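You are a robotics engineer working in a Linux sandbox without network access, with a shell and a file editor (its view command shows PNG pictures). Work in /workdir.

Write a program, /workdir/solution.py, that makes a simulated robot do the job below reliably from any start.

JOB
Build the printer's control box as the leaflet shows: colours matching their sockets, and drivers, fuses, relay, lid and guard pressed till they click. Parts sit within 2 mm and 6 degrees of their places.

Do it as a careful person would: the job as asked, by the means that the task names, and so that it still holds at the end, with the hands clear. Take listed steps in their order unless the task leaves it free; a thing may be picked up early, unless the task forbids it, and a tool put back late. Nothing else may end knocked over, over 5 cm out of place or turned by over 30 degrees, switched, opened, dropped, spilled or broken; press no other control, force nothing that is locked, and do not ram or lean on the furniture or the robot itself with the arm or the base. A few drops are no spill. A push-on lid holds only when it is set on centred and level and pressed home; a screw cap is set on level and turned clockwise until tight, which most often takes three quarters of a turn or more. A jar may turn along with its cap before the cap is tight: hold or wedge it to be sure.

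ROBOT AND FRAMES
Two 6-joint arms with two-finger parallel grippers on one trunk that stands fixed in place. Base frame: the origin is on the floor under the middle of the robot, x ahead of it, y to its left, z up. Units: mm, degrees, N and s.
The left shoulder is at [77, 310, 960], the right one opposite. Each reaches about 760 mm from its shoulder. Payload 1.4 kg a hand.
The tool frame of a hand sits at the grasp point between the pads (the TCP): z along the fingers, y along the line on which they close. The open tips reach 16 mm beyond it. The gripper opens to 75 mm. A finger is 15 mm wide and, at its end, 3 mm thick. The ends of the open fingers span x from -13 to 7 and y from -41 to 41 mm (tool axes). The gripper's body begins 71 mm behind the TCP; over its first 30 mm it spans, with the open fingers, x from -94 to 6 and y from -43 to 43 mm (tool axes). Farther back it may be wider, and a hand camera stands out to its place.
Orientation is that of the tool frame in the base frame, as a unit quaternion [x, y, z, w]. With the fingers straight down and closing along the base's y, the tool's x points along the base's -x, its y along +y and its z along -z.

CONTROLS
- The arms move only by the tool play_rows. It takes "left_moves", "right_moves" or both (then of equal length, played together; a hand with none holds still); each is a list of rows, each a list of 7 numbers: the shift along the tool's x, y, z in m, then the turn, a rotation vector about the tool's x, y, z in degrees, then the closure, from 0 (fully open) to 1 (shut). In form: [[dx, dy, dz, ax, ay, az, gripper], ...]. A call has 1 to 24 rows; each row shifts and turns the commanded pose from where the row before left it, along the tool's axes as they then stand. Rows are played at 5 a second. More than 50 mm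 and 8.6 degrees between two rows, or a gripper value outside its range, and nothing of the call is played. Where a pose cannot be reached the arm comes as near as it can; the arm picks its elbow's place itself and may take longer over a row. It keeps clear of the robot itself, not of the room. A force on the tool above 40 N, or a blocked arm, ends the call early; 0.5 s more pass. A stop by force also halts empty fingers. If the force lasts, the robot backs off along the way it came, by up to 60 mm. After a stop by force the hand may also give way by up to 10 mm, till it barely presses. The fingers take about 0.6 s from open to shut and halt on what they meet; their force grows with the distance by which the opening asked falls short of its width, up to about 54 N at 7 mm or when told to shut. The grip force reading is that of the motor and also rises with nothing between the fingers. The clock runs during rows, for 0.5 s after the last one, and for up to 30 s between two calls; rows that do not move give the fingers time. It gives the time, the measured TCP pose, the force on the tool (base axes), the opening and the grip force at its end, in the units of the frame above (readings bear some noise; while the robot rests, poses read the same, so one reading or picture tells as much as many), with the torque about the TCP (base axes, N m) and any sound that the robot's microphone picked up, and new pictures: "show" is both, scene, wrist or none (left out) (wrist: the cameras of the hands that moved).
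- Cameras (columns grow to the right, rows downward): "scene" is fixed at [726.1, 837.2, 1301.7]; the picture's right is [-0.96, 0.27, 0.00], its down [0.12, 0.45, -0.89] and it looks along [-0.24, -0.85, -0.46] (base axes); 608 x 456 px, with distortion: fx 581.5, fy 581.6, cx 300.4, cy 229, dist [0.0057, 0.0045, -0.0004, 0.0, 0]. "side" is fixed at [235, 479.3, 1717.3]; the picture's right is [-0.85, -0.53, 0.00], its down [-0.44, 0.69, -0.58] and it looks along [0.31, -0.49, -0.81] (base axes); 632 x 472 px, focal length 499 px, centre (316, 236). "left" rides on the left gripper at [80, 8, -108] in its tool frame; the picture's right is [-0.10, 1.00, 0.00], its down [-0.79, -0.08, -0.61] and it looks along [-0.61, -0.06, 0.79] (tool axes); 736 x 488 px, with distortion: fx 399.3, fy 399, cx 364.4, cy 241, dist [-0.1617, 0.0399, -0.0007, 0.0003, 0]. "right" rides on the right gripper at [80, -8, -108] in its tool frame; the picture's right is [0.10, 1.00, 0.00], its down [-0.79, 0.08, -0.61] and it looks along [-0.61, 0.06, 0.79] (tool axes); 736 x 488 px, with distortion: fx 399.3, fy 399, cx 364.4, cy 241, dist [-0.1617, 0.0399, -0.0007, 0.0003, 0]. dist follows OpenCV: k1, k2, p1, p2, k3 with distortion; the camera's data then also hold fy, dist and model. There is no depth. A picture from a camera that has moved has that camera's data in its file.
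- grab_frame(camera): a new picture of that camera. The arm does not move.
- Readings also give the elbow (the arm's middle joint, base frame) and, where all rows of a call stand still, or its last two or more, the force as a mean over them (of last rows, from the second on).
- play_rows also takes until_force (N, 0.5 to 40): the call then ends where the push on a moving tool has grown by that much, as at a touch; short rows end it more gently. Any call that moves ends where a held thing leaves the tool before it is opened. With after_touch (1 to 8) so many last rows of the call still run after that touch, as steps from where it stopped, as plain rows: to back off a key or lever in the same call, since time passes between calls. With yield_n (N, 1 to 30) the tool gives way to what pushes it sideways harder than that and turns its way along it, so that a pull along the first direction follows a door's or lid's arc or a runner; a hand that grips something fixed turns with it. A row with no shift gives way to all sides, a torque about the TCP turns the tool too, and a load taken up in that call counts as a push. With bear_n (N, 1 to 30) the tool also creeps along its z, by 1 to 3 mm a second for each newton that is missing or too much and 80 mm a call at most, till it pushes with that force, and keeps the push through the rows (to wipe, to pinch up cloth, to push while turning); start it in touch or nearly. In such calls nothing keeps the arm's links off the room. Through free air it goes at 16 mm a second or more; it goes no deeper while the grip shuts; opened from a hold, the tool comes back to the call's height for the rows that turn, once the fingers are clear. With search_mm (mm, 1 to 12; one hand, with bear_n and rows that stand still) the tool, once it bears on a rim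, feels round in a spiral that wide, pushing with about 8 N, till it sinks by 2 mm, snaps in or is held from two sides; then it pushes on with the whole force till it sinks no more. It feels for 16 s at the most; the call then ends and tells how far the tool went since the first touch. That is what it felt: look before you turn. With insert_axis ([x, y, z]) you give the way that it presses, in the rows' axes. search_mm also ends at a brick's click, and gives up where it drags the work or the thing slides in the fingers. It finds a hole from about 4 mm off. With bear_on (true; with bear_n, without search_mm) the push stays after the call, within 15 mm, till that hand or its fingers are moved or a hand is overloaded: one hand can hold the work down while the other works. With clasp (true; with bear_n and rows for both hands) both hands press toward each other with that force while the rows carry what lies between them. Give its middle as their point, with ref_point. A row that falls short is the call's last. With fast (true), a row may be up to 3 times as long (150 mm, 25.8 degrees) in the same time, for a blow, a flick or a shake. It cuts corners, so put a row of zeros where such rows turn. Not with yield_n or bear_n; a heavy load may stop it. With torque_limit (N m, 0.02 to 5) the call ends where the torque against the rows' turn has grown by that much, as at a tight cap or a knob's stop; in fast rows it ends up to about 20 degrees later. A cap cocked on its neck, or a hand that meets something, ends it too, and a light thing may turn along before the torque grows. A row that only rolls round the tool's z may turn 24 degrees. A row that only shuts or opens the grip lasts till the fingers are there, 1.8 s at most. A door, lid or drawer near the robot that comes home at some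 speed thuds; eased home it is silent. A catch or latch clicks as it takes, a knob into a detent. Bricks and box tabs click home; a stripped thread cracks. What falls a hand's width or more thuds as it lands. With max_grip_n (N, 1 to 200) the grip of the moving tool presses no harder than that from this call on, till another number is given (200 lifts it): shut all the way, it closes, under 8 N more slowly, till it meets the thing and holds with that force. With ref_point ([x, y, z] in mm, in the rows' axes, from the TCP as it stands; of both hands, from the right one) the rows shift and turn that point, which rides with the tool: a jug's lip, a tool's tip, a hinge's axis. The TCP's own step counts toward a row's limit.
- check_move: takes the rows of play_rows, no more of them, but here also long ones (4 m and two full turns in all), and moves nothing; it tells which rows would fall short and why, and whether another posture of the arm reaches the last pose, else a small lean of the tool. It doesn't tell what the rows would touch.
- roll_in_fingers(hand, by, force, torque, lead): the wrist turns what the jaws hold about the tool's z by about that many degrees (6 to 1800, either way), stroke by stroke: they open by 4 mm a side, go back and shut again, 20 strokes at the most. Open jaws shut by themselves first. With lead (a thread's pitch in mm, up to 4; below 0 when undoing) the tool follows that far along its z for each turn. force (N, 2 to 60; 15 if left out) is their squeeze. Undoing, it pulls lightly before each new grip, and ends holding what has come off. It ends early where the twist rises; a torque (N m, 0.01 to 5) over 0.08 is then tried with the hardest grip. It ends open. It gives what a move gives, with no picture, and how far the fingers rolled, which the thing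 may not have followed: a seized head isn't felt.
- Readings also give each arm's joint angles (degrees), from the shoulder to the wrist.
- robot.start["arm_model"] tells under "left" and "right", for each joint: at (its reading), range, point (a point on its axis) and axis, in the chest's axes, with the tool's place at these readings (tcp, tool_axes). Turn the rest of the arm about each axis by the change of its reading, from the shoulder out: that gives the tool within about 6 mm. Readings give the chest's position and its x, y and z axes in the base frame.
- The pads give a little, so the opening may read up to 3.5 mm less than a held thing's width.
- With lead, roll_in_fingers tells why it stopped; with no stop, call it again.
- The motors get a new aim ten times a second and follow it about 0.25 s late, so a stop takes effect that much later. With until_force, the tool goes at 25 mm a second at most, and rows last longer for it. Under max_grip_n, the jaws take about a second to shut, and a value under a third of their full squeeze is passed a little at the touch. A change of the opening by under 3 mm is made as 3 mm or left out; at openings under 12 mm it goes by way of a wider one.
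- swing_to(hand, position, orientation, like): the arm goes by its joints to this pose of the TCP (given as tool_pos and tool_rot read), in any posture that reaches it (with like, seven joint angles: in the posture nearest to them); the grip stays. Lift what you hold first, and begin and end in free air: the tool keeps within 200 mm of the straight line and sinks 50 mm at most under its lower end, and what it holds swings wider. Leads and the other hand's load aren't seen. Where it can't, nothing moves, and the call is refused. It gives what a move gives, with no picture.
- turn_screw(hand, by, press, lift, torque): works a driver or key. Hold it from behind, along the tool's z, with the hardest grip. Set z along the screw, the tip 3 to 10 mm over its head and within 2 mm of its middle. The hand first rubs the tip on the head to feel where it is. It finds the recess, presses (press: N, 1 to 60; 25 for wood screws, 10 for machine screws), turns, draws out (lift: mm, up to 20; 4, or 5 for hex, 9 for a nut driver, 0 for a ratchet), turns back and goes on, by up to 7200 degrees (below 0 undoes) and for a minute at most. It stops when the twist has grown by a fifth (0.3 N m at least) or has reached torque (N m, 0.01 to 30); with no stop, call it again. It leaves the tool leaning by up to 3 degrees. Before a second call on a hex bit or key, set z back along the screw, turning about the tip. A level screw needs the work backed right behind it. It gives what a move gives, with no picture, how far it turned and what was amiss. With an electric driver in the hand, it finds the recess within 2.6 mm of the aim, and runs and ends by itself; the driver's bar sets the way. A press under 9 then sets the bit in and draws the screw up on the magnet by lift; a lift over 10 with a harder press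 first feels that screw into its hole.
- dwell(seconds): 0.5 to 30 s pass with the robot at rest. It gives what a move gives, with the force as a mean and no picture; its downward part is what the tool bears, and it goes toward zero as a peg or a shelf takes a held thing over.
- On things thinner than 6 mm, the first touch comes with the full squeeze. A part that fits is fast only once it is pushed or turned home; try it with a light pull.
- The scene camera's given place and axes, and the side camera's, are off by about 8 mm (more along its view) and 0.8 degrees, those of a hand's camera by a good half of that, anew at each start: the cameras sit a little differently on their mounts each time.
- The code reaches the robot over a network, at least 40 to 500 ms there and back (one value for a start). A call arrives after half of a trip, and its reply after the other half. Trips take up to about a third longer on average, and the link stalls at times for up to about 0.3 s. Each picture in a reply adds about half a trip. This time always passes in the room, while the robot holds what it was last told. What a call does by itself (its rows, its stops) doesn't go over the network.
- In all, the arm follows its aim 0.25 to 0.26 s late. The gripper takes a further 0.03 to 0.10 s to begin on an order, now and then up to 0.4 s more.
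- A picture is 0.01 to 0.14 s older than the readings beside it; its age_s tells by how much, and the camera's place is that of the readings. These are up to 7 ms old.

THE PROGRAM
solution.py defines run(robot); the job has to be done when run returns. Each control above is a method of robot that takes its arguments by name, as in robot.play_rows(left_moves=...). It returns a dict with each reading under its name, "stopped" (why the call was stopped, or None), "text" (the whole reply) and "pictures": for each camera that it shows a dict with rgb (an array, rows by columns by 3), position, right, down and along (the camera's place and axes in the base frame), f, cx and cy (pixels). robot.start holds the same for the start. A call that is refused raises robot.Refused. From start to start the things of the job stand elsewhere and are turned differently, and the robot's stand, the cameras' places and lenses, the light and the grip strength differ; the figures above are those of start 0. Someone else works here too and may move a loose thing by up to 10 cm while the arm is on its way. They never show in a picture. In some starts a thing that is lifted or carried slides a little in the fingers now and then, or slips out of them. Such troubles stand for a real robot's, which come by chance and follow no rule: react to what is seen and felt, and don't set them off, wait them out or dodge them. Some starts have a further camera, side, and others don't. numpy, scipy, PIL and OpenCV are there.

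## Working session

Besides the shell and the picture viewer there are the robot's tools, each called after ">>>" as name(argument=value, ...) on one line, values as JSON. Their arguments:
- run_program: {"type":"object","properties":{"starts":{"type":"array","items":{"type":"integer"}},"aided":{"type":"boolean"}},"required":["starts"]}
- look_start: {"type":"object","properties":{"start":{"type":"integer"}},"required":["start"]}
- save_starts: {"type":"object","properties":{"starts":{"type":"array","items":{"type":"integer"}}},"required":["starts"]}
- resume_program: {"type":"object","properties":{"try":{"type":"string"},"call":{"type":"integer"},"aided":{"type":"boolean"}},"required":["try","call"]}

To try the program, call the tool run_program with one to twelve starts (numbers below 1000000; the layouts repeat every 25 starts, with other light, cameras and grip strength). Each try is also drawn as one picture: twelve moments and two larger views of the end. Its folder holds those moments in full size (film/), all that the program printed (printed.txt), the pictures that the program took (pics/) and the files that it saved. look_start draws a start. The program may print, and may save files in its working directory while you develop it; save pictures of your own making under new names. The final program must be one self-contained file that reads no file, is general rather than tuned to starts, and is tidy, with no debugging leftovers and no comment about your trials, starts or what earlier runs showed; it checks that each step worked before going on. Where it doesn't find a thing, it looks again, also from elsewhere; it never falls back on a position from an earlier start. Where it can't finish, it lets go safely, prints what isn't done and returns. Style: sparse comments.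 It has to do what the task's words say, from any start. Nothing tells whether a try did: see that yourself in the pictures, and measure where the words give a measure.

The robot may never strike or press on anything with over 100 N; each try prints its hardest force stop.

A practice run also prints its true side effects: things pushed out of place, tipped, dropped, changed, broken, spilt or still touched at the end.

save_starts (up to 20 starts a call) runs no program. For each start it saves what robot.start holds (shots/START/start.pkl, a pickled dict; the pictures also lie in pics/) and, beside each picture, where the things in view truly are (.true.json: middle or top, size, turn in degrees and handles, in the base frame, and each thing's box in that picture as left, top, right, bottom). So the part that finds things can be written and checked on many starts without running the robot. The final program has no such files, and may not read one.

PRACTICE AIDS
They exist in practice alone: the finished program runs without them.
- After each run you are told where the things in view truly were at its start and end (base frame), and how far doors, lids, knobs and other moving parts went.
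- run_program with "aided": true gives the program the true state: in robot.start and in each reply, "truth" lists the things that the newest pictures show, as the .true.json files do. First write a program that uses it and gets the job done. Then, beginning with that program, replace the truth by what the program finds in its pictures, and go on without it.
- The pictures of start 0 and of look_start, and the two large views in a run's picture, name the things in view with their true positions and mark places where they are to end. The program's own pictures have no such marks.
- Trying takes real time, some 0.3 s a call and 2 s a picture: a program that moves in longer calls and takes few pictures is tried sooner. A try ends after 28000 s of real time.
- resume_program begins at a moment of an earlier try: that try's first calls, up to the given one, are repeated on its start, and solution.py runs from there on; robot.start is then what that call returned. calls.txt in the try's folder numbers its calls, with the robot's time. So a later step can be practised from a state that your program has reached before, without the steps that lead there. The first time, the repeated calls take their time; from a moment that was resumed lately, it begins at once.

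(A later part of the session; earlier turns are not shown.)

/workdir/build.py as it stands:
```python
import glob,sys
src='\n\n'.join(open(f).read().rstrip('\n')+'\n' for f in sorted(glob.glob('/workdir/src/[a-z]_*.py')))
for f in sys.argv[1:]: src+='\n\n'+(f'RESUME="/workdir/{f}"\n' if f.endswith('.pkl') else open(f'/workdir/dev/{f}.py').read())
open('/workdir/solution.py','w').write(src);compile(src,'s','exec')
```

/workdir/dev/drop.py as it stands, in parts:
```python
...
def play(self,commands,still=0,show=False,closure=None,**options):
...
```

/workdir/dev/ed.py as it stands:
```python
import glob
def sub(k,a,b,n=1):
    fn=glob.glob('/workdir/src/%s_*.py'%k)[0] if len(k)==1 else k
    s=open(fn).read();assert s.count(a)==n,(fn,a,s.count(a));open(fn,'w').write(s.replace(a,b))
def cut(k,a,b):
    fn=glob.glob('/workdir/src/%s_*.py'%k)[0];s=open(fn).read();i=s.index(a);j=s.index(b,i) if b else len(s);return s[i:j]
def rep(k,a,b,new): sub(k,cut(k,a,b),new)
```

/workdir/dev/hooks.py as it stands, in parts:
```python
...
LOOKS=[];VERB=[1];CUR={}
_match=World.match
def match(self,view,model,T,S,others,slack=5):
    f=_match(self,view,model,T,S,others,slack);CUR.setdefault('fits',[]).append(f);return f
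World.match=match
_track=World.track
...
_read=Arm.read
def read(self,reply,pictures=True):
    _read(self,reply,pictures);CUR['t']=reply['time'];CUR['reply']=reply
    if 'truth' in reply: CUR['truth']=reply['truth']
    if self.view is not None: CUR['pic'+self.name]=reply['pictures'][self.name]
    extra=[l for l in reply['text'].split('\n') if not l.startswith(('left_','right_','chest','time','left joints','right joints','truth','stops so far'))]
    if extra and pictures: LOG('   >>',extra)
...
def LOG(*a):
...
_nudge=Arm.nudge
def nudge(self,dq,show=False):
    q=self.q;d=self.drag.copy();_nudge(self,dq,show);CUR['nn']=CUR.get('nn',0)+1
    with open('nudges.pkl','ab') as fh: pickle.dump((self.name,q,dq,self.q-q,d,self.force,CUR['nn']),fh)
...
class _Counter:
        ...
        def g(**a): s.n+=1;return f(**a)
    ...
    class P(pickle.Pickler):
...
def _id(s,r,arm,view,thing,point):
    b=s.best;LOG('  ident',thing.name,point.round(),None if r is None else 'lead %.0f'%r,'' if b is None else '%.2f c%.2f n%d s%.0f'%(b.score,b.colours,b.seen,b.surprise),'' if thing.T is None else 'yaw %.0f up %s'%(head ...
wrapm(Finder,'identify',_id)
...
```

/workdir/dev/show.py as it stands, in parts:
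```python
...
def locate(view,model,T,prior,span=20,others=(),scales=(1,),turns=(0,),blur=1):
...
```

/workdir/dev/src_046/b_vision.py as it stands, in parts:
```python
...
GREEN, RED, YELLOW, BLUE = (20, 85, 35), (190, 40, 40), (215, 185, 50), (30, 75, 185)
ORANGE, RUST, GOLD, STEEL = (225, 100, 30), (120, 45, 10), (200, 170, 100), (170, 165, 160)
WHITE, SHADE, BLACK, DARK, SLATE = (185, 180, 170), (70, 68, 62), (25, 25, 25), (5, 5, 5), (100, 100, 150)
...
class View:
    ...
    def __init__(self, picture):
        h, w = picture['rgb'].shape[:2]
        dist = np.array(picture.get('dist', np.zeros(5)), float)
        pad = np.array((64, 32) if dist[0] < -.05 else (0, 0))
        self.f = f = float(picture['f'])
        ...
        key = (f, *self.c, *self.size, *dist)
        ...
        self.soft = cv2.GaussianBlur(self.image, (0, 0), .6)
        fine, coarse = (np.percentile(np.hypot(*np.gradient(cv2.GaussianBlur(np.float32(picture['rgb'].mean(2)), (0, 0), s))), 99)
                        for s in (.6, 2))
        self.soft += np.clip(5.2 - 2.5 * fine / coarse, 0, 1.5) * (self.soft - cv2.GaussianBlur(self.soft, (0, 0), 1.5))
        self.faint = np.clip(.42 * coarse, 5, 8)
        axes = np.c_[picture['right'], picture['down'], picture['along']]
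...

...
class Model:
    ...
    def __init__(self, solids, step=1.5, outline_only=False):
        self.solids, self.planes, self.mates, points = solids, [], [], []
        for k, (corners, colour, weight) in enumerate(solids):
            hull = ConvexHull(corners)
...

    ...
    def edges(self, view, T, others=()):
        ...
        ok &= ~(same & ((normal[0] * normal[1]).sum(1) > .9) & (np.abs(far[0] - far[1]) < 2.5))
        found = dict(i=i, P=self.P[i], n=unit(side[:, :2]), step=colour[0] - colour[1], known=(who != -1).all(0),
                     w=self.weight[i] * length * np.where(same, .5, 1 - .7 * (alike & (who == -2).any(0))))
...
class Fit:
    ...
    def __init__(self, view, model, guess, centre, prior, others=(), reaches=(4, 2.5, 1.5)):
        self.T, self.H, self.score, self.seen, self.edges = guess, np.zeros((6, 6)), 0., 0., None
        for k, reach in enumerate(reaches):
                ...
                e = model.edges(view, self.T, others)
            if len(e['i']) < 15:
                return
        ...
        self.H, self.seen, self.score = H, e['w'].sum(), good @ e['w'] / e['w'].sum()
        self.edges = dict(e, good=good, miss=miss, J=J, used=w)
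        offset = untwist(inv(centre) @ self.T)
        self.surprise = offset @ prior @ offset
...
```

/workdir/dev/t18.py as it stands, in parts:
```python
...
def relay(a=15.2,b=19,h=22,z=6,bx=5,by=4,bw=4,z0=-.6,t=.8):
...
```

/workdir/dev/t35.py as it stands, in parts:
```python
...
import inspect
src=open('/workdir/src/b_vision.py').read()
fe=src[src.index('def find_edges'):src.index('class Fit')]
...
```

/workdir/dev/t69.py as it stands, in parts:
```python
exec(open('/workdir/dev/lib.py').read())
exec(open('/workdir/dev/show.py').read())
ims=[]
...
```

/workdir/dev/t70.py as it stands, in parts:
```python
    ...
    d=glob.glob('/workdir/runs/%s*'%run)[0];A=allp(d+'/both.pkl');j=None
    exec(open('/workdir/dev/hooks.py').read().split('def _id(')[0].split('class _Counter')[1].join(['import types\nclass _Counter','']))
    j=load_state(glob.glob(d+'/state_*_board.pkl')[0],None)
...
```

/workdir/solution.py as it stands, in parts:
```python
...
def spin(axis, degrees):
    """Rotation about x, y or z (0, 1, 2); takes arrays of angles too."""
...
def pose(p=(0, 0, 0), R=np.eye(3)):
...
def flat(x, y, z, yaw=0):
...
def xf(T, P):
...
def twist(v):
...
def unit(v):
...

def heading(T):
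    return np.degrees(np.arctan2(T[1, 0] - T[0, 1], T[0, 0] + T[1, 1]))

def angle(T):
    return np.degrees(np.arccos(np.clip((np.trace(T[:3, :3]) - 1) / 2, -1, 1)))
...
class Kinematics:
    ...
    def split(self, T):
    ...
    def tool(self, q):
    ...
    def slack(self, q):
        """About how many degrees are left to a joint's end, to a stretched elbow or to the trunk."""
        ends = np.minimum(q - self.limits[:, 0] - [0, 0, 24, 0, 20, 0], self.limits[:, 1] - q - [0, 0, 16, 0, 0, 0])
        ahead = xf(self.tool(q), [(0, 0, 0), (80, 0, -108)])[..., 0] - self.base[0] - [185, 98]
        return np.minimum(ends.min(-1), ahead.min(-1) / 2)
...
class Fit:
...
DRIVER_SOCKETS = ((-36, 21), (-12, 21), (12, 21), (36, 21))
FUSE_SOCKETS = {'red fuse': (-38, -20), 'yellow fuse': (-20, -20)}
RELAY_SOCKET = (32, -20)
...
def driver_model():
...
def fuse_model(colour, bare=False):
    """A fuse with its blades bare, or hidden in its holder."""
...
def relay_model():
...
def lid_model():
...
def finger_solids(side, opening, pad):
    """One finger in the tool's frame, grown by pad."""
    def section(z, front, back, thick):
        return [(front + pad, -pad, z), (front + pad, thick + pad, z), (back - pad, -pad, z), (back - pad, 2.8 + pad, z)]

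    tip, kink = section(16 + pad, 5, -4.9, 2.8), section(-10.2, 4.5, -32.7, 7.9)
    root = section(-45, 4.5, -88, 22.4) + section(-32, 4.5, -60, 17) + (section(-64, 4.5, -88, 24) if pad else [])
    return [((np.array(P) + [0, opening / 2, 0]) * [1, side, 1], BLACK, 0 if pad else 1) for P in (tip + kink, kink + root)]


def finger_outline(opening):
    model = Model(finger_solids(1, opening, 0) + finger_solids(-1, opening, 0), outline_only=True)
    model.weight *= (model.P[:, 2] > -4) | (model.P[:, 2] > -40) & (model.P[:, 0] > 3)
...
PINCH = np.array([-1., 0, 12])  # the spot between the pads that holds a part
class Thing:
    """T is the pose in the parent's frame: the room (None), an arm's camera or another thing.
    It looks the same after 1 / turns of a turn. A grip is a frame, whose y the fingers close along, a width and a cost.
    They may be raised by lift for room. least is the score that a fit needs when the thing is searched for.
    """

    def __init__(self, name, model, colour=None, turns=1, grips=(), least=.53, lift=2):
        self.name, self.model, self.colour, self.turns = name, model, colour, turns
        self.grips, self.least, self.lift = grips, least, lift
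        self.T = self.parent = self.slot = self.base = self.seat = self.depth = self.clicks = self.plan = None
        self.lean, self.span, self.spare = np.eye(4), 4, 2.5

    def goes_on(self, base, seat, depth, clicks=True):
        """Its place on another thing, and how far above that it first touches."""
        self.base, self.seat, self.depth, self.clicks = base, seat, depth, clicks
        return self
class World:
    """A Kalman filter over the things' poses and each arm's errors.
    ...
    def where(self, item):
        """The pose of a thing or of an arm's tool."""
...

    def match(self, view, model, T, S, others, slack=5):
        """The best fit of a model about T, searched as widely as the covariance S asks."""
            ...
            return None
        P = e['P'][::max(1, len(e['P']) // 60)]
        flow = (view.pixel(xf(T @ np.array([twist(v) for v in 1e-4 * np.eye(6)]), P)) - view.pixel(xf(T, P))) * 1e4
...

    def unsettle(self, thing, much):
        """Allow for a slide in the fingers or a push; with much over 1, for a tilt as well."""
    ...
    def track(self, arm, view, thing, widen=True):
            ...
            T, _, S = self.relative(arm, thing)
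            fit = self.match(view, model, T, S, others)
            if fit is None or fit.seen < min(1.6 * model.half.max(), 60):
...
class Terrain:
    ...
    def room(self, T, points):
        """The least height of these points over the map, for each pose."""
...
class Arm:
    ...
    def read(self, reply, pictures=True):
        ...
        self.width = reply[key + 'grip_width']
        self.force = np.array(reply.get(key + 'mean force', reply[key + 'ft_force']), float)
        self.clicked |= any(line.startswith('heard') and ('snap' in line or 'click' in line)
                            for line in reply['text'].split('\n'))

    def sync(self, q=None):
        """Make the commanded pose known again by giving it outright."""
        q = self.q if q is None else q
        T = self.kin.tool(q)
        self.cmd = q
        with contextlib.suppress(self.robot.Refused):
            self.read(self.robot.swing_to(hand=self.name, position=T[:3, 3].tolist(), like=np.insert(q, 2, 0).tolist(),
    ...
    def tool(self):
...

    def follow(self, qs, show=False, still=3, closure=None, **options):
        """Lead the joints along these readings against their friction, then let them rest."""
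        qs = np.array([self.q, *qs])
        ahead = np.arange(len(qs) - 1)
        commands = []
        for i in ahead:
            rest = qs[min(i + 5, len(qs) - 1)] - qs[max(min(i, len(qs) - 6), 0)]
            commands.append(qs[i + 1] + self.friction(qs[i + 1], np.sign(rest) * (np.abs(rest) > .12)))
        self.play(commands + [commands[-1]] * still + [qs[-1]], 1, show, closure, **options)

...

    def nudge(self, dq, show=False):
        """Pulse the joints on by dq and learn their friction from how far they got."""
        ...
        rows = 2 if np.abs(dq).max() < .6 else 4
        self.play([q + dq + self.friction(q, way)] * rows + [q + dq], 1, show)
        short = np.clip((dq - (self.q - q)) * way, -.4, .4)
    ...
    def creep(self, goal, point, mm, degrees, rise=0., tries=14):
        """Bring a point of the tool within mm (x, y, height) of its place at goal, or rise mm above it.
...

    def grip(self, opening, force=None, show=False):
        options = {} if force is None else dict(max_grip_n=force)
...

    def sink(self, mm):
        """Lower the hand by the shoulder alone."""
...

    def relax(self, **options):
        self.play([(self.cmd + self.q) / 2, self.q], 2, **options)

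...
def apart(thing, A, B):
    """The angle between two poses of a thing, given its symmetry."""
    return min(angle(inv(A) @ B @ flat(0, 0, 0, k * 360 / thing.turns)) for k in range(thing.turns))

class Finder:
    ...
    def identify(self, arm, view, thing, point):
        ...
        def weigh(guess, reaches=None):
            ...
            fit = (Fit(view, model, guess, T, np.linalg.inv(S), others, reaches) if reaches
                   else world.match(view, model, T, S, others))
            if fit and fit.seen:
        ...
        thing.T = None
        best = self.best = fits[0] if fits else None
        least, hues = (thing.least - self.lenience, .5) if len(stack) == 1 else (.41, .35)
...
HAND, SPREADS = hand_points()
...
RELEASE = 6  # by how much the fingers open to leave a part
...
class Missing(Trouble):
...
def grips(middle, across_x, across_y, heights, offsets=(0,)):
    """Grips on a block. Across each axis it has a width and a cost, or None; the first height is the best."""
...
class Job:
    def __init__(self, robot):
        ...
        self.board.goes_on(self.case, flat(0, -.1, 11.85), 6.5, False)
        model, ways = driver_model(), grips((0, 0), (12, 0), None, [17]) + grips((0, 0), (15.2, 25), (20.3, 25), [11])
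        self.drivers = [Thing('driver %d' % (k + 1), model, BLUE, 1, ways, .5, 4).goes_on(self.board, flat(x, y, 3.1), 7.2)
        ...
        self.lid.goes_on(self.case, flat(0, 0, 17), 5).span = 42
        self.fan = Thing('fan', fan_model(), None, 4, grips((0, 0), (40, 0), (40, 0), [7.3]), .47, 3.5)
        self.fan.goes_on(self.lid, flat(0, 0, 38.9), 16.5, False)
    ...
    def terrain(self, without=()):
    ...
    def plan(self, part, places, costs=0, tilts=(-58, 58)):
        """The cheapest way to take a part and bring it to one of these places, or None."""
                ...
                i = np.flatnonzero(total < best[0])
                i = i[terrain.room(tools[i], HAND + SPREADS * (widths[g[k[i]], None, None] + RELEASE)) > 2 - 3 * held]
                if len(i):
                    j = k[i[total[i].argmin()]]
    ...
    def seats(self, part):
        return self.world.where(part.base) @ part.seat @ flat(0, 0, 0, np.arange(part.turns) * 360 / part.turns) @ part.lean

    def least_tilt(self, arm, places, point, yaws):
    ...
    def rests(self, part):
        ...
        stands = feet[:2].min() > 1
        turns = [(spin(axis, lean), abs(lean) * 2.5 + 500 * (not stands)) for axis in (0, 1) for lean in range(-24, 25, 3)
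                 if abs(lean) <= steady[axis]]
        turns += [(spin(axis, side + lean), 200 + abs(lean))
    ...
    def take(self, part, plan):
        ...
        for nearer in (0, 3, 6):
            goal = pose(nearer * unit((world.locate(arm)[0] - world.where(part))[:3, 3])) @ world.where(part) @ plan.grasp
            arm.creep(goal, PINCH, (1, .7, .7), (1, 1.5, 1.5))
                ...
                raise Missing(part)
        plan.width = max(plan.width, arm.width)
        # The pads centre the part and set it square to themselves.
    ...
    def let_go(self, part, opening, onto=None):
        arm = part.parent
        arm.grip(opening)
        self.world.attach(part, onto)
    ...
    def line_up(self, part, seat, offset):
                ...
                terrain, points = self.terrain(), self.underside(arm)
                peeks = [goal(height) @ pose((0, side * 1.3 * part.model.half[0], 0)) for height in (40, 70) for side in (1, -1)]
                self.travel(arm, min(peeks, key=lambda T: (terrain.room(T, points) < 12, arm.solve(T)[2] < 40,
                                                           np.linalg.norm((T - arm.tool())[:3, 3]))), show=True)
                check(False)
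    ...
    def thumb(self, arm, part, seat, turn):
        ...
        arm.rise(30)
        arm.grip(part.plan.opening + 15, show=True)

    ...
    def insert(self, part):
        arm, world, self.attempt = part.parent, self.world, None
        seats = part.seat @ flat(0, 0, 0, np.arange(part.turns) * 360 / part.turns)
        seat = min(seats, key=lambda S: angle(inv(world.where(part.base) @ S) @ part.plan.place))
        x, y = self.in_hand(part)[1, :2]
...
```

```bash
cd /workdir; python - <<'E'
exec(open('/workdir/dev/ed.py').read())
# geometry
h=cut('a','def heading(T):','def angle(T)');sub('a',h,'')
open('/workdir/dev/show.py','a').write(h)
sub('a','''        ends = np.minimum(q - self.limits[:, 0] - [0, 0, 24, 0, 20, 0], self.limits[:, 1] - q - [0, 0, 16, 0, 0, 0])
''','''        low, high = self.limits.T + [[0, 0, 24, 0, 20, 0], [0, 0, -16, 0, 0, 0]]
        ends = np.minimum(q - low, high - q)
''')
# vision
rep('b','        fine, coarse = (np','        self.faint = np.clip','''        grey = np.float32(picture['rgb'].mean(2))
        fine, coarse = (np.percentile(np.hypot(*np.gradient(cv2.GaussianBlur(grey, (0, 0), s))), 99) for s in (.6, 2))
        detail = self.soft - cv2.GaussianBlur(self.soft, (0, 0), 1.5)
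        self.soft += np.clip(5.2 - 2.5 * fine / coarse, 0, 1.5) * detail
''')
sub('b','for k, (corners, colour, weight) in enumerate(solids):','for k, (corners, _, weight) in enumerate(solids):')
sub('b','self.solids, self.planes, self.mates, points = solids, [], [], []','self.solids, self.planes, self.mates, points = solids, [], [], []')
sub('b','self.T, self.H, self.score, self.seen, self.edges = guess, np.zeros((6, 6)), 0., 0., None','self.T, self.H, self.score, self.seen, self.surprise = guess, np.zeros((6, 6)), 0., 0., 0.')
sub('b','''        self.edges = dict(e, good=good, miss=miss, J=J, used=w)
''','')
sub('b','found = dict(i=i, P=self.P[i],','found = dict(P=self.P[i],')
sub('b',"len(e['i'])","len(e['P'])",4)
m=cut('d','    def match(self, view','    def unsettle(');sub('d',m,'')
m='\n'.join(l[4:] for l in m.rstrip('\n').split('\n'))
m=m.replace('def match(self, view, model, T, S, others, slack=5)','def match(view, model, T, S, others)').replace('+ slack','+ 5').replace("len(e['i'])","len(e['P'])")
open('/workdir/src/b_vision.py','a').write('\n\n'+m+'\n')
sub('d','self.match(','match(',2)
sub('f','world.match(','match(')
sub('f','best = self.best = fits[0]','best = fits[0]')
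# parts
rep('c','    def section(z, front','def finger_outline','''    def section(z, front, back, thick):
        across = [(front + pad, -pad), (front + pad, thick + pad), (back - pad, -pad), (back - pad, 2.8 + pad)]
        return [(x, side * (y + opening / 2), z) for x, y in across]

    tip, kink = section(16 + pad, 5, -4.9, 2.8), section(-10.2, 4.5, -32.7, 7.9)
    root = section(-45, 4.5, -88, 22.4) + section(-32, 4.5, -60, 17) + (section(-64, 4.5, -88, 24) if pad else [])
    return [(np.array(P), BLACK, 0 if pad else 1) for P in (tip + kink, kink + root)]


''')
# arm
sub('e','''        self.force = np.array(reply.get(key + 'mean force', reply[key + 'ft_force']), float)
''','')
sub('e','def nudge(self, dq, show=False):','def nudge(self, dq):')
sub('e','* rows + [q + dq], 1, show)','* rows + [q + dq], 1)')
rep('e','    def grip(self, opening','    def sink(','''    def open(self, opening, show=False):
        self.play([], 3, show, max(0, 1 - opening / 75))

    def shut(self, force):
        """Returns the width that is held; it is infinite if the fingers catch on something."""
        try:
            self.play([], 5, closure=1, max_grip_n=force)
        except Trouble:
            return np.inf
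        return self.width

''')
sub('e','''    def relax(self, **options):
        self.play([(self.cmd + self.q) / 2, self.q], 2, **options)''','''    def relax(self):
        self.play([(self.cmd + self.q) / 2, self.q], 2)''')
sub('e','def follow(self, qs, show=False, still=3, closure=None, **options):','def follow(self, qs, show=False, closure=None):')
sub('e','''        ahead = np.arange(len(qs) - 1)
        commands = []
        for i in ahead:''','''        commands = []
        for i in range(len(qs) - 1):''')
sub('e','self.play(commands + [commands[-1]] * still + [qs[-1]], 1, show, closure, **options)','self.play(commands + [commands[-1]] * 3 + [qs[-1]], 1, show, closure)')
sub('e','''    def sync(self, q=None):
        """Make the commanded pose known again by giving it outright."""
        q = self.q if q is None else q
        T = self.kin.tool(q)
        self.cmd = q
''','''    def sync(self, q=None):
        """Make the commanded pose known again by giving it outright."""
        self.cmd = q = self.q if q is None else q
        T = self.kin.tool(q)
''')
# job
rep('g',"        model, ways = driver_model()","        self.fan = Thing(",'''        ways = grips((0, 0), (12, 0), None, [17.7]) + grips((0, 0), (15.2, 25), (20.3, 25), [11])
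        model = driver_model()
        self.drivers = [Thing('driver %d' % k, model, BLUE, 1, ways, .5, 3.3) for k in (1, 2, 3, 4)]
        # A push outside the pegs tips the board till its corner meets the floor; the last two sockets lie that far out.
        for driver, socket, share in zip(self.drivers, DRIVER_SOCKETS, (0, 0, .5, 1)):
            driver.goes_on(self.board, flat(*socket, 3.1), 7.2)
            driver.lean = twist(share * np.r_[.2, .8, 0, np.radians([-8.2, 2.7, 0])])
        ways = grips((0, 0), (6.3, 0), (19, 25), [16.5])
        self.fuses = [Thing(name, fuse_model(colour), colour, 2, ways, .61, 4.5)
                      for name, colour in zip(FUSE_SOCKETS, (RED, YELLOW))]
        for fuse in self.fuses:
            fuse.goes_on(self.board, flat(*FUSE_SOCKETS[fuse.name], 2.5), 7.7)
            fuse.span, fuse.spare = 0, -.3
        ways = grips((0, 0), (15.2, 0), (19, 6), [18, 14.5], (0, 3, -3))
        ways += [(pose((0, 0, 11.25), spin(0, side)), 22.5, 30) for side in (90, -90)]
        self.relay = Thing('relay', relay_model(), BLUE, 2, ways, .48, 9)
        self.relay.goes_on(self.board, flat(*RELAY_SOCKET, 2.6), 7.6)
        self.lid = Thing('lid', lid_model(), ORANGE, 2, grips((0, 0), (52, 0), (52, 25), [36]))
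        self.lid.goes_on(self.case, flat(0, 0, 17), 5)
        self.lid.span = 42
''')
sub('d','''base, seat, depth, clicks
        return self
''','''base, seat, depth, clicks
''')
sub('d','''    They may be raised by lift for room. least is the score that a fit needs when the thing is searched for.
''','''    They may be raised by lift for room, and hold up to spare more than its width. They press it at span apart.
    least is the score that a fit needs when the thing is searched for. lean is how its seat gives under a push.
''')
sub('g','''                i = i[terrain.room(tools[i], HAND + SPREADS * (widths[g[k[i]], None, None] + RELEASE)) > 2 - 3 * held]
''','''                hands = HAND + SPREADS * (widths[g[k[i]], None, None] + RELEASE)
                i = i[terrain.room(tools[i], hands) > 2 - 3 * held]
''')
sub('g','''        return self.world.where(part.base) @ part.seat @ flat(0, 0, 0, np.arange(part.turns) * 360 / part.turns) @ part.lean
''','''        return self.world.where(part.base) @ part.seat @ part.symmetries @ part.lean
''')
sub('g','''        seats = part.seat @ flat(0, 0, 0, np.arange(part.turns) * 360 / part.turns)
        seat = min(seats, key=''','''        seat = min(part.seat @ part.symmetries, key=''')
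sub('f','for k in range(thing.turns))','for S in thing.symmetries)')
sub('f','@ B @ flat(0, 0, 0, k * 360 / thing.turns))','@ B @ S)')
sub('d','''        self.grips, self.least, self.lift = grips, least, lift
''','''        self.grips, self.least, self.lift = grips, least, lift
        self.symmetries = flat(0, 0, 0, np.arange(turns) * 360 / turns)
''')
sub('g','''        turns = [(spin(axis, lean), abs(lean) * 2.5 + 500 * (not stands)) for axis in (0, 1) for lean in range(-24, 25, 3)
                 if abs(lean) <= steady[axis]]''','''        turns = [(spin(axis, lean), abs(lean) * 2.5 + 500 * (not stands))
                 for axis in (0, 1) for lean in range(-24, 25, 3) if abs(lean) <= steady[axis]]''')
rep('g','            goal = pose(nearer * unit(','        plan.width = max(plan.width','''            sight = unit((world.locate(arm)[0] - world.where(part))[:3, 3])
            goal = pose(nearer * sight) @ world.where(part) @ plan.grasp
            arm.creep(goal, PINCH, (1, .7, .7), (1, 1.5, 1.5))
            if np.linalg.norm(xf(goal, PINCH) - xf(arm.tool(), PINCH)) > 3.5:
                raise Missing(part)
            width = arm.shut(60 if part.clicks else 40)
            if plan.width - 3.5 < width < widest:
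                break
            arm.open(plan.opening)
            if width < widest or nearer == 6:
                raise Missing(part)
''')
sub('g','arm.grip(opening)','arm.open(opening)')
sub('g','arm.grip(part.plan.opening + 15, show=True)','arm.open(part.plan.opening + 15, show=True)')
sub('g','''                peeks = [goal(height) @ pose((0, side * 1.3 * part.model.half[0], 0)) for height in (40, 70) for side in (1, -1)]
''','''                peeks = [goal(height) @ pose((0, side * 1.3 * part.model.half[0], 0))
                         for height in (40, 70) for side in (1, -1)]
''')
# dev hooks
H='/workdir/dev/hooks.py'
rep_=lambda a,b:sub(H,a,b)
rep_('''_match=World.match
def match(self,view,model,T,S,others,slack=5):
    f=_match(self,view,model,T,S,others,slack);CUR.setdefault('fits',[]).append(f);return f
World.match=match''','''_match=match
def match(view,model,T,S,others):
    f=_match(view,model,T,S,others);CUR.setdefault('fits',[]).append(f);return f''')
rep_("_read(self,reply,pictures);CUR['t']","_read(self,reply,pictures);self.force=np.array(reply.get(self.name+'_mean force',reply[self.name+'_ft_force']),float);CUR['t']")
rep_("def nudge(self,dq,show=False):","def nudge(self,dq):")
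rep_("_nudge(self,dq,show)","_nudge(self,dq)")
rep_("b=s.best;LOG(","b=None;LOG(")
E
grep -n "grip(\|\.force\|\['i'\]" src/*.py dev/drop.py dev/fromlook.py; python build.py; awk 'length>120{print FILENAME": "FNR": "length}' src/*.py; wc solution.py; cat dev/drop.py | head -40
```

```text
 1925 12516 97200 solution.py
# forced drops: DROPS = {part name: mm of carrying before the fingers open}
import zlib
DROPS={};DROPPED=set();CARRY={}
def _plan_drops(job):
    if DROPS: return
    rng=np.random.default_rng(zlib.crc32(job.left.kin.q0.tobytes())+SEED)
    for t in [job.case,*job.todo]: DROPS[t.name]=rng.uniform(40,300) if any(k in t.name for k in WHICH) else 1e9
    LOG('DROPS',{k:round(v) for k,v in DROPS.items() if v<1e8})
_play=Arm.play
def play(self,commands,still=0,show=False,closure=None,**options):
    part=next((t for t in self.world.things if t.parent is self),None)
    if part is None or part.name in DROPPED or len(commands)<6: return _play(self,commands,still,show,closure,**options)
    P=self.kin.tool(np.array([self.cmd,*commands]))[:,:3,3];d=CARRY.get(part.name,0)+np.cumsum(np.linalg.norm(np.diff(P,axis=0),axis=1))
    k=int(np.searchsorted(d,DROPS[part.name]));CARRY[part.name]=d[-1]
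    if k>=len(commands)-2: return _play(self,commands,still,show,closure,**options)
    DROPPED.add(part.name);robot=self.robot;w=self.width
    class R:
        def __getattr__(s,n): return getattr(robot,n)
        def play_rows(s,**a):
            rows=a[self.name+'_moves']
            if s.last:
                for r in rows[-4:]: r[6]=max(0,1-(w+6)/75)
            return robot.play_rows(**a)
    self.robot=R();cs=list(commands[:k+3]);cs+=[cs[-1]]*(max(0,4-len(cs)))
    R.last=False
    if len(cs)>22: _play(self,cs[:-8],0,False,closure,**options);cs=cs[-8:]
    R.last=True;_play(self,cs,1,False,closure,**options);self.robot=robot
    _play(self,[],4,False,1);LOG('DROPPED',part.name,self.tool()[:3,3].round(),self.width)
    raise Trouble('test drop')
Arm.play=play
_inst2=Job.install
def install(s,part):
    _plan_drops(s)
    try: _inst2(s,part)
    except Hopeless as h:
        if part in (s.board,s.lid): raise
        print('GAVE UP',part.name,h);LOG('GAVEUP',part.name)
        for a in s.arms:
            if s.load(a): s.give_up_hold(a)
        if part.T is None: s.world.put(part,flat(100,800,750))
```

```bash
cd /workdir; sed -i 's/BLUE, 1, ways, .5, 3.3)/BLUE, 1, ways, .5, 4)/' src/g_job.py; python build.py show hooks
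```

```text
(no output)
```

>>> run_program(starts=[57,58,59,60])

```text
start 57: the program ran to its end; ended at 980 s after 395 calls; force stops 0; side effects: none; picture: runs/047_start57/film.png
truly, at the start (base frame, mm): controller case middle [540.0, -40.0, 761.0], turned -167.0 degrees; main board middle [520.0, 143.0, 765.0], turned -97.0 degrees; case fan middle [481.0, -388.0, 759.0], turned 156.0 degrees; stepper driver middle [501.0, 286.0, 765.0], turned -97.0 degrees; stepper driver middle [497.0, 244.0, 765.0], turned -97.0 degrees; stepper driver middle [566.0, 279.0, 765.0], turned -97.0 degrees; stepper driver middle [561.0, 237.0, 765.0], turned -97.0 degrees; blade fuse middle [507.0, 333.0, 764.0], turned -97.0 degrees; blade fuse middle [572.0, 326.0, 764.0], turned -97.0 degrees; relay middle [470.0, -458.0, 762.0], turned 143.0 degrees; case lid middle [527.0, -242.0, 781.0], turned -93.0 degrees; fan guard middle [560.0, -405.0, 758.0], turned 143.0 degrees; lid tray middle [519.0, -320.0, 754.0], turned -93.0 degrees; board tray middle [524.0, 221.0, 755.0], turned -97.0 degrees; battery cell middle [660.0, 440.0, 759.0], turned 0.0 degrees
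truly, at the end (base frame, mm): controller case middle [468.0, -12.0, 761.0], turned -98.0 degrees; main board middle [468.0, -13.0, 772.0], turned -98.0 degrees; case fan middle [468.0, -13.0, 811.0], turned 82.0 degrees; stepper driver middle [494.0, 20.0, 776.0], turned -98.0 degrees; stepper driver middle [490.0, -4.0, 776.0], turned -97.0 degrees; stepper driver middle [484.0, -52.0, 776.0], turned -98.0 degrees; stepper driver middle [487.0, -28.0, 776.0], turned -98.0 degrees; blade fuse middle [454.0, 27.0, 774.0], turned -98.0 degrees; blade fuse middle [451.0, 10.0, 774.0], turned -98.0 degrees; relay middle [444.0, -42.0, 776.0], turned -97.0 degrees; case lid middle [468.0, -12.0, 795.0], turned -98.0 degrees; fan guard middle [468.0, -12.0, 821.0], turned 172.0 degrees; lid tray middle [519.0, -320.0, 754.0], turned -93.0 degrees; board tray middle [523.0, 221.0, 755.0], turned -96.0 degrees; red lead middle [533.0, -570.0, 752.0]; green lead middle [533.0, -638.0, 752.0]
truly, parts that move: brass insert slides from 0 (shut) to 3 (open) mm: 0 at the start, 0 to 0 on the way, 0 at the end; test fan turns from 0 (shut) to 360 (open) degrees: 0 at the start, 0 to 0 on the way, 0 at the end
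The control box is built.
t 979.5

start 58: the program ran to its end; ended at 1136 s after 469 calls; force stops 0; side effects: none; picture: runs/047_start58/film.png
truly, at the start (base frame, mm): controller case middle [598.0, -17.0, 761.0], turned -77.0 degrees; main board middle [522.0, 191.0, 765.0], turned -94.0 degrees; case fan middle [484.0, -334.0, 759.0], turned -87.0 degrees; stepper driver middle [497.0, 333.0, 765.0], turned -94.0 degrees; stepper driver middle [494.0, 291.0, 765.0], turned -94.0 degrees; stepper driver middle [562.0, 328.0, 765.0], turned -94.0 degrees; stepper driver middle [559.0, 287.0, 765.0], turned -94.0 degrees; blade fuse middle [500.0, 380.0, 764.0], turned -94.0 degrees; blade fuse middle [565.0, 376.0, 764.0], turned -94.0 degrees; relay middle [600.0, -385.0, 762.0], turned 130.0 degrees; case lid middle [543.0, -237.0, 781.0], turned 13.0 degrees; fan guard middle [494.0, -418.0, 758.0], turned -56.0 degrees; board tray middle [523.0, 269.0, 755.0], turned -94.0 degrees; lid tray middle [521.0, -294.0, 754.0], turned -87.0 degrees
truly, at the end (base frame, mm): controller case middle [462.0, 14.0, 761.0], turned -89.0 degrees; main board middle [462.0, 14.0, 772.0], turned -89.0 degrees; case fan middle [462.0, 14.0, 811.0], turned -89.0 degrees; stepper driver middle [483.0, 50.0, 776.0], turned -90.0 degrees; stepper driver middle [483.0, 2.0, 776.0], turned -89.0 degrees; stepper driver middle [483.0, 26.0, 776.0], turned -89.0 degrees; stepper driver middle [484.0, -22.0, 776.0], turned -89.0 degrees; blade fuse middle [442.0, 51.0, 774.0], turned -89.0 degrees; blade fuse middle [442.0, 33.0, 774.0], turned -89.0 degrees; relay middle [442.0, -19.0, 776.0], turned -90.0 degrees; case lid middle [462.0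, 14.0, 795.0], turned 91.0 degrees; fan guard middle [462.0, 14.0, 821.0], turned -89.0 degrees; lid tray middle [521.0, -294.0, 754.0], turned -87.0 degrees; board tray middle [522.0, 269.0, 755.0], turned -94.0 degrees; red lead middle [533.0, -520.0, 752.0]; green lead middle [533.0, -588.0, 752.0]
truly, parts that move: brass insert slides from 0 (shut) to 3 (open) mm: 0 at the start, 0 to 0 on the way, 0 at the end; test fan turns from 0 (shut) to 360 (open) degrees: 0 at the start, 0 to 0 on the way, 0 at the end
The control box is built.
t 1136.1

start 59: the program ran to its end; ended at 957 s after 377 calls; force stops 0; side effects: none; picture: runs/047_start59/film.png
truly, at the start (base frame, mm): controller case middle [513.0, 6.0, 761.0], turned -15.0 degrees; main board middle [486.0, 196.0, 765.0], turned -89.0 degrees; case fan middle [518.0, -448.0, 755.0], turned 1.0 degrees; stepper driver middle [449.0, 335.0, 765.0], turned -89.0 degrees; stepper driver middle [449.0, 293.0, 765.0], turned -89.0 degrees; stepper driver middle [514.0, 336.0, 765.0], turned -89.0 degrees; stepper driver middle [514.0, 294.0, 765.0], turned -89.0 degrees; blade fuse middle [448.0, 383.0, 764.0], turned -89.0 degrees; blade fuse middle [513.0, 384.0, 764.0], turned -89.0 degrees; relay middle [484.0, -386.0, 762.0], turned 73.0 degrees; case lid middle [470.0, -163.0, 781.0], turned -92.0 degrees; fan guard middle [413.0, -375.0, 758.0], turned -27.0 degrees; lid tray middle [463.0, -241.0, 754.0], turned -92.0 degrees; board tray middle [480.0, 274.0, 755.0], turned -89.0 degrees; battery cell middle [610.0, 490.0, 759.0], turned 0.0 degrees; battery cell middle [620.0, 525.0, 759.0], turned 0.0 degrees
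truly, at the end (base frame, mm): controller case middle [410.0, 26.0, 761.0], turned -89.0 degrees; main board middle [410.0, 26.0, 772.0], turned -89.0 degrees; case fan middle [410.0, 25.0, 811.0], turned -180.0 degrees; stepper driver middle [431.0, 62.0, 776.0], turned -89.0 degrees; stepper driver middle [431.0, 38.0, 776.0], turned -89.0 degrees; stepper driver middle [431.0, 14.0, 776.0], turned -89.0 degrees; stepper driver middle [432.0, -10.0, 776.0], turned -89.0 degrees; blade fuse middle [390.0, 63.0, 774.0], turned -89.0 degrees; blade fuse middle [390.0, 45.0, 774.0], turned -89.0 degrees; relay middle [391.0, -7.0, 776.0], turned -89.0 degrees; case lid middle [410.0, 26.0, 795.0], turned -89.0 degrees; fan guard middle [410.0, 26.0, 821.0], turned 1.0 degrees; red lead middle [483.0, -520.0, 752.0]; lid tray middle [463.0, -241.0, 754.0], turned -92.0 degrees; board tray middle [479.0, 274.0, 755.0], turned -89.0 degrees; green lead middle [483.0, -588.0, 752.0]
truly, parts that move: brass insert slides from 0 (shut) to 3 (open) mm: 0 at the start, 0 to 0 on the way, 0 at the end; test fan turns from 0 (shut) to 360 (open) degrees: 0 at the start, 0 to 0 on the way, 0 at the end
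The control box is built.
t 956.5

start 60: the program ran to its end; ended at 1191 s after 485 calls; force stops 0; side effects: none; picture: runs/047_start60/film.png
truly, at the start (base frame, mm): controller case middle [485.0, -49.0, 761.0], turned 7.0 degrees; main board middle [456.0, 143.0, 765.0], turned -89.0 degrees; case fan middle [433.0, -363.0, 759.0], turned 46.0 degrees; stepper driver middle [419.0, 283.0, 765.0], turned -89.0 degrees; stepper driver middle [420.0, 241.0, 765.0], turned -89.0 degrees; stepper driver middle [484.0, 284.0, 765.0], turned -89.0 degrees; stepper driver middle [485.0, 242.0, 765.0], turned -89.0 degrees; blade fuse middle [418.0, 330.0, 764.0], turned -89.0 degrees; blade fuse middle [483.0, 331.0, 764.0], turned -89.0 degrees; relay middle [591.0, -366.0, 758.0], turned 159.0 degrees; case lid middle [424.0, -235.0, 781.0], turned 103.0 degrees; fan guard middle [515.0, -350.0, 758.0], turned 149.0 degrees; board tray middle [450.0, 221.0, 755.0], turned -89.0 degrees; lid tray middle [451.0, -325.0, 754.0], turned -89.0 degrees; red lead middle [483.0, -570.0, 752.0]; green lead middle [483.0, -638.0, 752.0]
truly, at the end (base frame, mm): controller case middle [391.0, -29.0, 761.0], turned -90.0 degrees; main board middle [391.0, -29.0, 772.0], turned -90.0 degrees; case fan middle [391.0, -29.0, 811.0], turned 90.0 degrees; stepper driver middle [412.0, -65.0, 776.0], turned -90.0 degrees; stepper driver middle [411.0, -41.0, 776.0], turned -90.0 degrees; stepper driver middle [412.0, -17.0, 776.0], turned -90.0 degrees; stepper driver middle [412.0, 7.0, 776.0], turned -90.0 degrees; blade fuse middle [371.0, 9.0, 774.0], turned -91.0 degrees; blade fuse middle [371.0, -9.0, 774.0], turned -90.0 degrees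; relay middle [370.0, -61.0, 776.0], turned 90.0 degrees; case lid middle [391.0, -29.0, 795.0], turned 90.0 degrees; fan guard middle [391.0, -29.0, 821.0], turned -90.0 degrees; lid tray middle [451.0, -325.0, 754.0], turned -89.0 degrees; board tray middle [449.0, 221.0, 755.0], turned -89.0 degrees; red lead middle [483.0, -570.0, 752.0]; green lead middle [483.0, -638.0, 752.0]
truly, parts that move: brass insert slides from 0 (shut) to 3 (open) mm: 0 at the start, 0 to 0 on the way, 0 at the end
The control box is built.
t 1191.1
```

```bash
cd /workdir; python dev/sm.py 047; grep -h "took driver" runs/047*/log.txt | cut -c1-120; grep -h "HOME" runs/047_start57/log.txt
```

```text
047_start57 t 972.0 looks 128 nudges 97 S175s set:case boa:2.5 dri1:18 dri2:15 dri3:18 dri4:18 red:15 yel:15 set:relay set:relay rel:21 lid:18 fan:3 gua:15
047_start58 t 1128.6 looks 140 nudges 142 S224s set:case boa:2.5 dri1:15 dri2:18 dri3:18 dri4:11 red:18 yel:15 set:relay set:relay rel:21x2 lid:18 fan:3 gua:7
047_start59 t 948.8 looks 130 nudges 88 S208s set:case boa:2.5 dri1:15 dri2:15 dri3:15 dri4:18 red:15 yel:18 set:relay rel:18 lid:15 fan:4 gua:3
047_start60 t 1183.3 looks 142 nudges 148 S179s set:case boa:2.5 dri1:15 dri2:18 dri3:15 dri4:18 red:18 yel:15 set:relay set:relay rel:21 lid:15x2 fan:4 gua:15
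 322.1  took driver 1 11.0 [ 0.11 -0.07 -0.19  0.12 -0.14 -0.08]
 380.0  took driver 2 11.0 [ 0.01 -0.74 -0.72 -0.17 -0.05 -0.05]
 433.3  took driver 3 11.0 [-0.08 -0.3   0.05 -0.46  0.09 -0.1 ]
 486.3  took driver 4 11.0 [ 0.07 -1.8  -0.79 -1.26 -0.35  0.03]
 361.2  took driver 1 10.9 [ 0.04 -0.03  0.46  0.28  0.14  0.12]
 432.4  took driver 2 10.9 [ 0.   -1.02 -0.19 -0.33  0.14  0.12]
 515.5  took driver 3 10.9 [ 0.04 -1.06 -0.98 -0.43  0.09  0.08]
 574.5  took driver 4 10.9 [ 0.06 -0.99 -0.57  0.17  0.03  0.05]
 350.7  took driver 1 11.0 [-0.06  0.12 -0.16 -0.57  0.04 -0.11]
 403.5  took driver 2 11.0 [ 0.   -0.75 -0.5  -0.45 -0.05 -0.08]
 461.4  took driver 3 11.0 [-0.02  0.54  0.35 -0.38 -0.   -0.13]
 509.1  took driver 4 11.0 [-0.08  0.47  0.14 -0.14  0.   -0.07]
 337.4  took driver 1 10.9 [-0.08 -0.1   0.18 -0.15  0.14 -0.08]
 401.8  took driver 2 10.9 [-0.11 -0.37 -0.39 -0.29  0.28 -0.29]
 465.4  took driver 3 10.9 [ 0.07  0.49 -0.31  0.06 -0.21 -0.15]
 549.4  took driver 4 11.1 [-0.09  1.    0.94  0.45  0.02 -0.31]
 300.6 HOME board [-0.17 -0.21  0.13  0.16 -0.02 -0.03]
 351.5 HOME driver 1 [ 0.06 -0.01  0.01  0.02 -0.13  0.04]
 410.6 HOME driver 2 [ 0.1   0.02  0.03  0.01 -0.1   0.11]
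 463.2 HOME driver 3 [ 0.03  0.03  0.04  0.   -0.08  0.05]
 524.4 HOME driver 4 [-0.02  0.13  0.14 -0.1   0.01  0.03]
 579.5 HOME red fuse [ 0.   -0.02  0.03 -0.03  0.05  0.08]
 636.8 HOME yellow fuse [-0.25 -0.15  0.14  0.1  -0.24  0.03]
 794.5 HOME relay [-0.03  0.11  0.08 -0.16 -0.05  0.05]
 861.2 HOME lid [-0.01 -0.03 -0.01  0.16  0.03  0.06]
 916.9 HOME fan [-0.34 -0.04  0.34 -0.09  0.04  0.09]
 972.0 HOME guard [ 0.06 -0.12  0.19  0.2   0.   -0.02]
```

View /workdir/runs/047_start57/film.png

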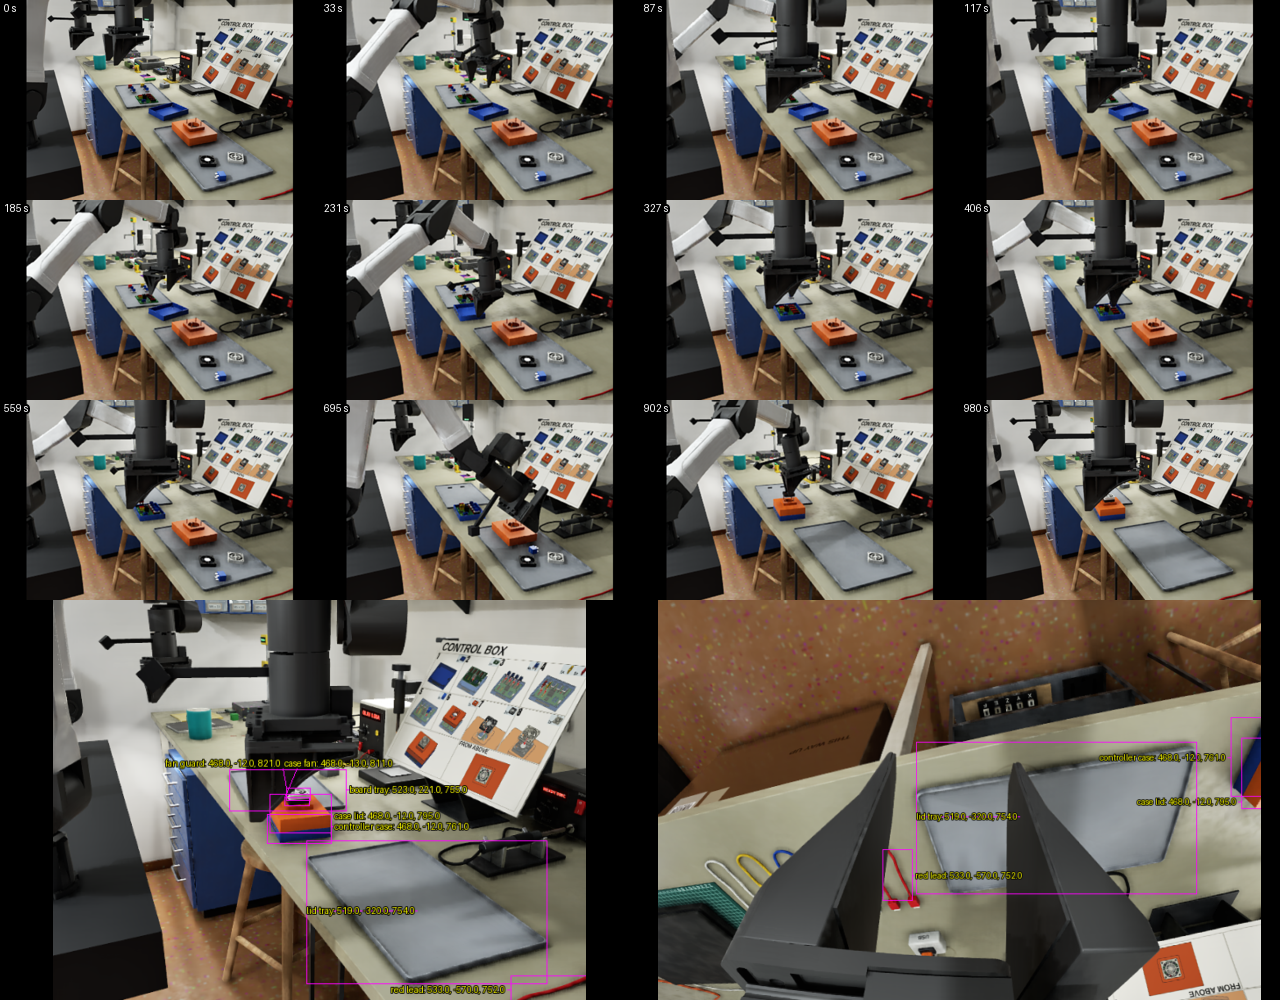

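```bash
cd /workdir; tail -16 runs/047_start59/log.txt | cut -c1-160; echo; tail -14 runs/047_start58/log.txt | cut -c1-160; python build.py; cp solution.py dev/final_a.py; grep -n "#" solution.py; grep -n "open(\|import\|pickle" solution.py
```

```text
 913.0   creep True 2
 917.8   look125 r guard 0.84,s1 n284
 917.8  took guard 39.1 [-0.12  0.04 -0.92 -0.03  0.29 -0.11]
 924.5   look126 r guard 0.79,s89/0.82,s1 n284
 924.5       + lid 0.85,s0 n202
 927.6   look127 r guard 0.82,s1 n283
 927.6       + lid 0.79,s1 n221
 938.0   creep True 6
 938.9   look128 r guard 0.84,s0 n284
 938.9       + lid 0.79,s1 n183
 938.9  lined guard [-0.  0.] [ 1.69 -1.48 13.9  -0.2  -0.36  0.31]
 941.0   sink [-0.42  0.    5.29] [-0.46 -0.74  1.88]
 942.6    >> ['heard: snap']
 942.6   press 3 0.88 [-0.78  0.2 ] [-2.59 -2.62  2.53]
 948.8   look129 r lid 0.84,s0 n198; guard 0.90,s4 n320
 948.8 HOME guard [ 0.3   0.05  0.24 -0.   -0.02  0.1 ]

1096.9   look136 r guard 0.82,s0 n271
1096.9       + lid 0.72,s2 n210
1099.8   look137 r guard 0.80,s0 n271
1099.8       + lid 0.69,s0 n217
1116.0   creep True 10
1116.9   look138 r guard 0.80,s0 n271
1116.9       + lid 0.67,s0 n209
1116.9  lined guard [-0.  0.] [ 1.84  1.69 12.38  0.16  0.05  0.13]
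1119.0   sink [0.2 0.2 5.2] [-2.51 -1.98  0.95]
1120.7   press 3 4.58 [-0.43 -0.06] [-1.73 -1.34  4.71]
1122.3    >> ['heard: snap']
1122.3   press 7 -0.37 [-1.35 -0.61] [-1.45 -1.3   7.82]
1128.6   look139 r lid 0.67,s0 n220; guard 0.81,s4 n309
1128.6 HOME guard [ 0.15  0.07  0.22 -0.06  0.21  0.03]
18:# ---------------------------------------------------------------- geometry
176:# ---------------------------------------------------------------- edge models and pictures
406:    shift += .25 * (after - before) / (after + before + 10)  # blur in linear light widens what is bright
488:# ---------------------------------------------------------------- the parts, z up from their lowest point
496:HOLDER = (3.2, 11)  # half the width and length of a fuse's holder on the tray
609:# ---------------------------------------------------------------- where everything is
612:PINCH = np.array([-1., 0, 12])  # the spot between the pads that holds a part
859:# ---------------------------------------------------------------- moving a soft arm
1076:# ---------------------------------------------------------------- finding things
1266:# ---------------------------------------------------------------- the job
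1271:GIVE = .12  # mm that an arm sinks by its readings, but not in truth, for a newton
1272:RELEASE = 6  # by how much the fingers open to leave a part
1331:        # A push outside the pegs tips the board till its corner meets the floor; the last two sockets lie that far out.
1358:    # -- getting about
1400:    # -- searching
1468:    # -- planning
1595:    # -- handling
1616:        # Too wide a grip has caught a holder or a rim as well: the part is nearer to the camera than it seemed.
1630:        # The pads centre the part and set it square to themselves.
1711:                # A broad part hides its seat, so the first look is from beside it.
1854:    # -- the whole job
7:import contextlib
8:import copy
9:import functools
10:import itertools
12:import cv2
13:import numpy as np
14:from scipy.spatial import ConvexHull
15:from scipy.spatial.transform import Rotation
1034:    def open(self, opening, show=False):
1626:            arm.open(plan.opening)
1662:        arm.open(opening)
1790:        arm.open(part.plan.opening + 15, show=True)
```

```bash
cd /workdir; sed -i 's/def open(self/def open_to(self/' src/e_arm.py; sed -i 's/arm\.open(/arm.open_to(/' src/g_job.py; python build.py; cp solution.py dev/final_a.py; grep -n "open_to\|open(" solution.py; awk 'length>120' solution.py; md5sum solution.py
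```

```text
1034:    def open_to(self, opening, show=False):
1626:            arm.open_to(plan.opening)
1662:        arm.open_to(opening)
1790:        arm.open_to(part.plan.opening + 15, show=True)
c80553fa716f6d1cc0048d293ef5237b  solution.py
```

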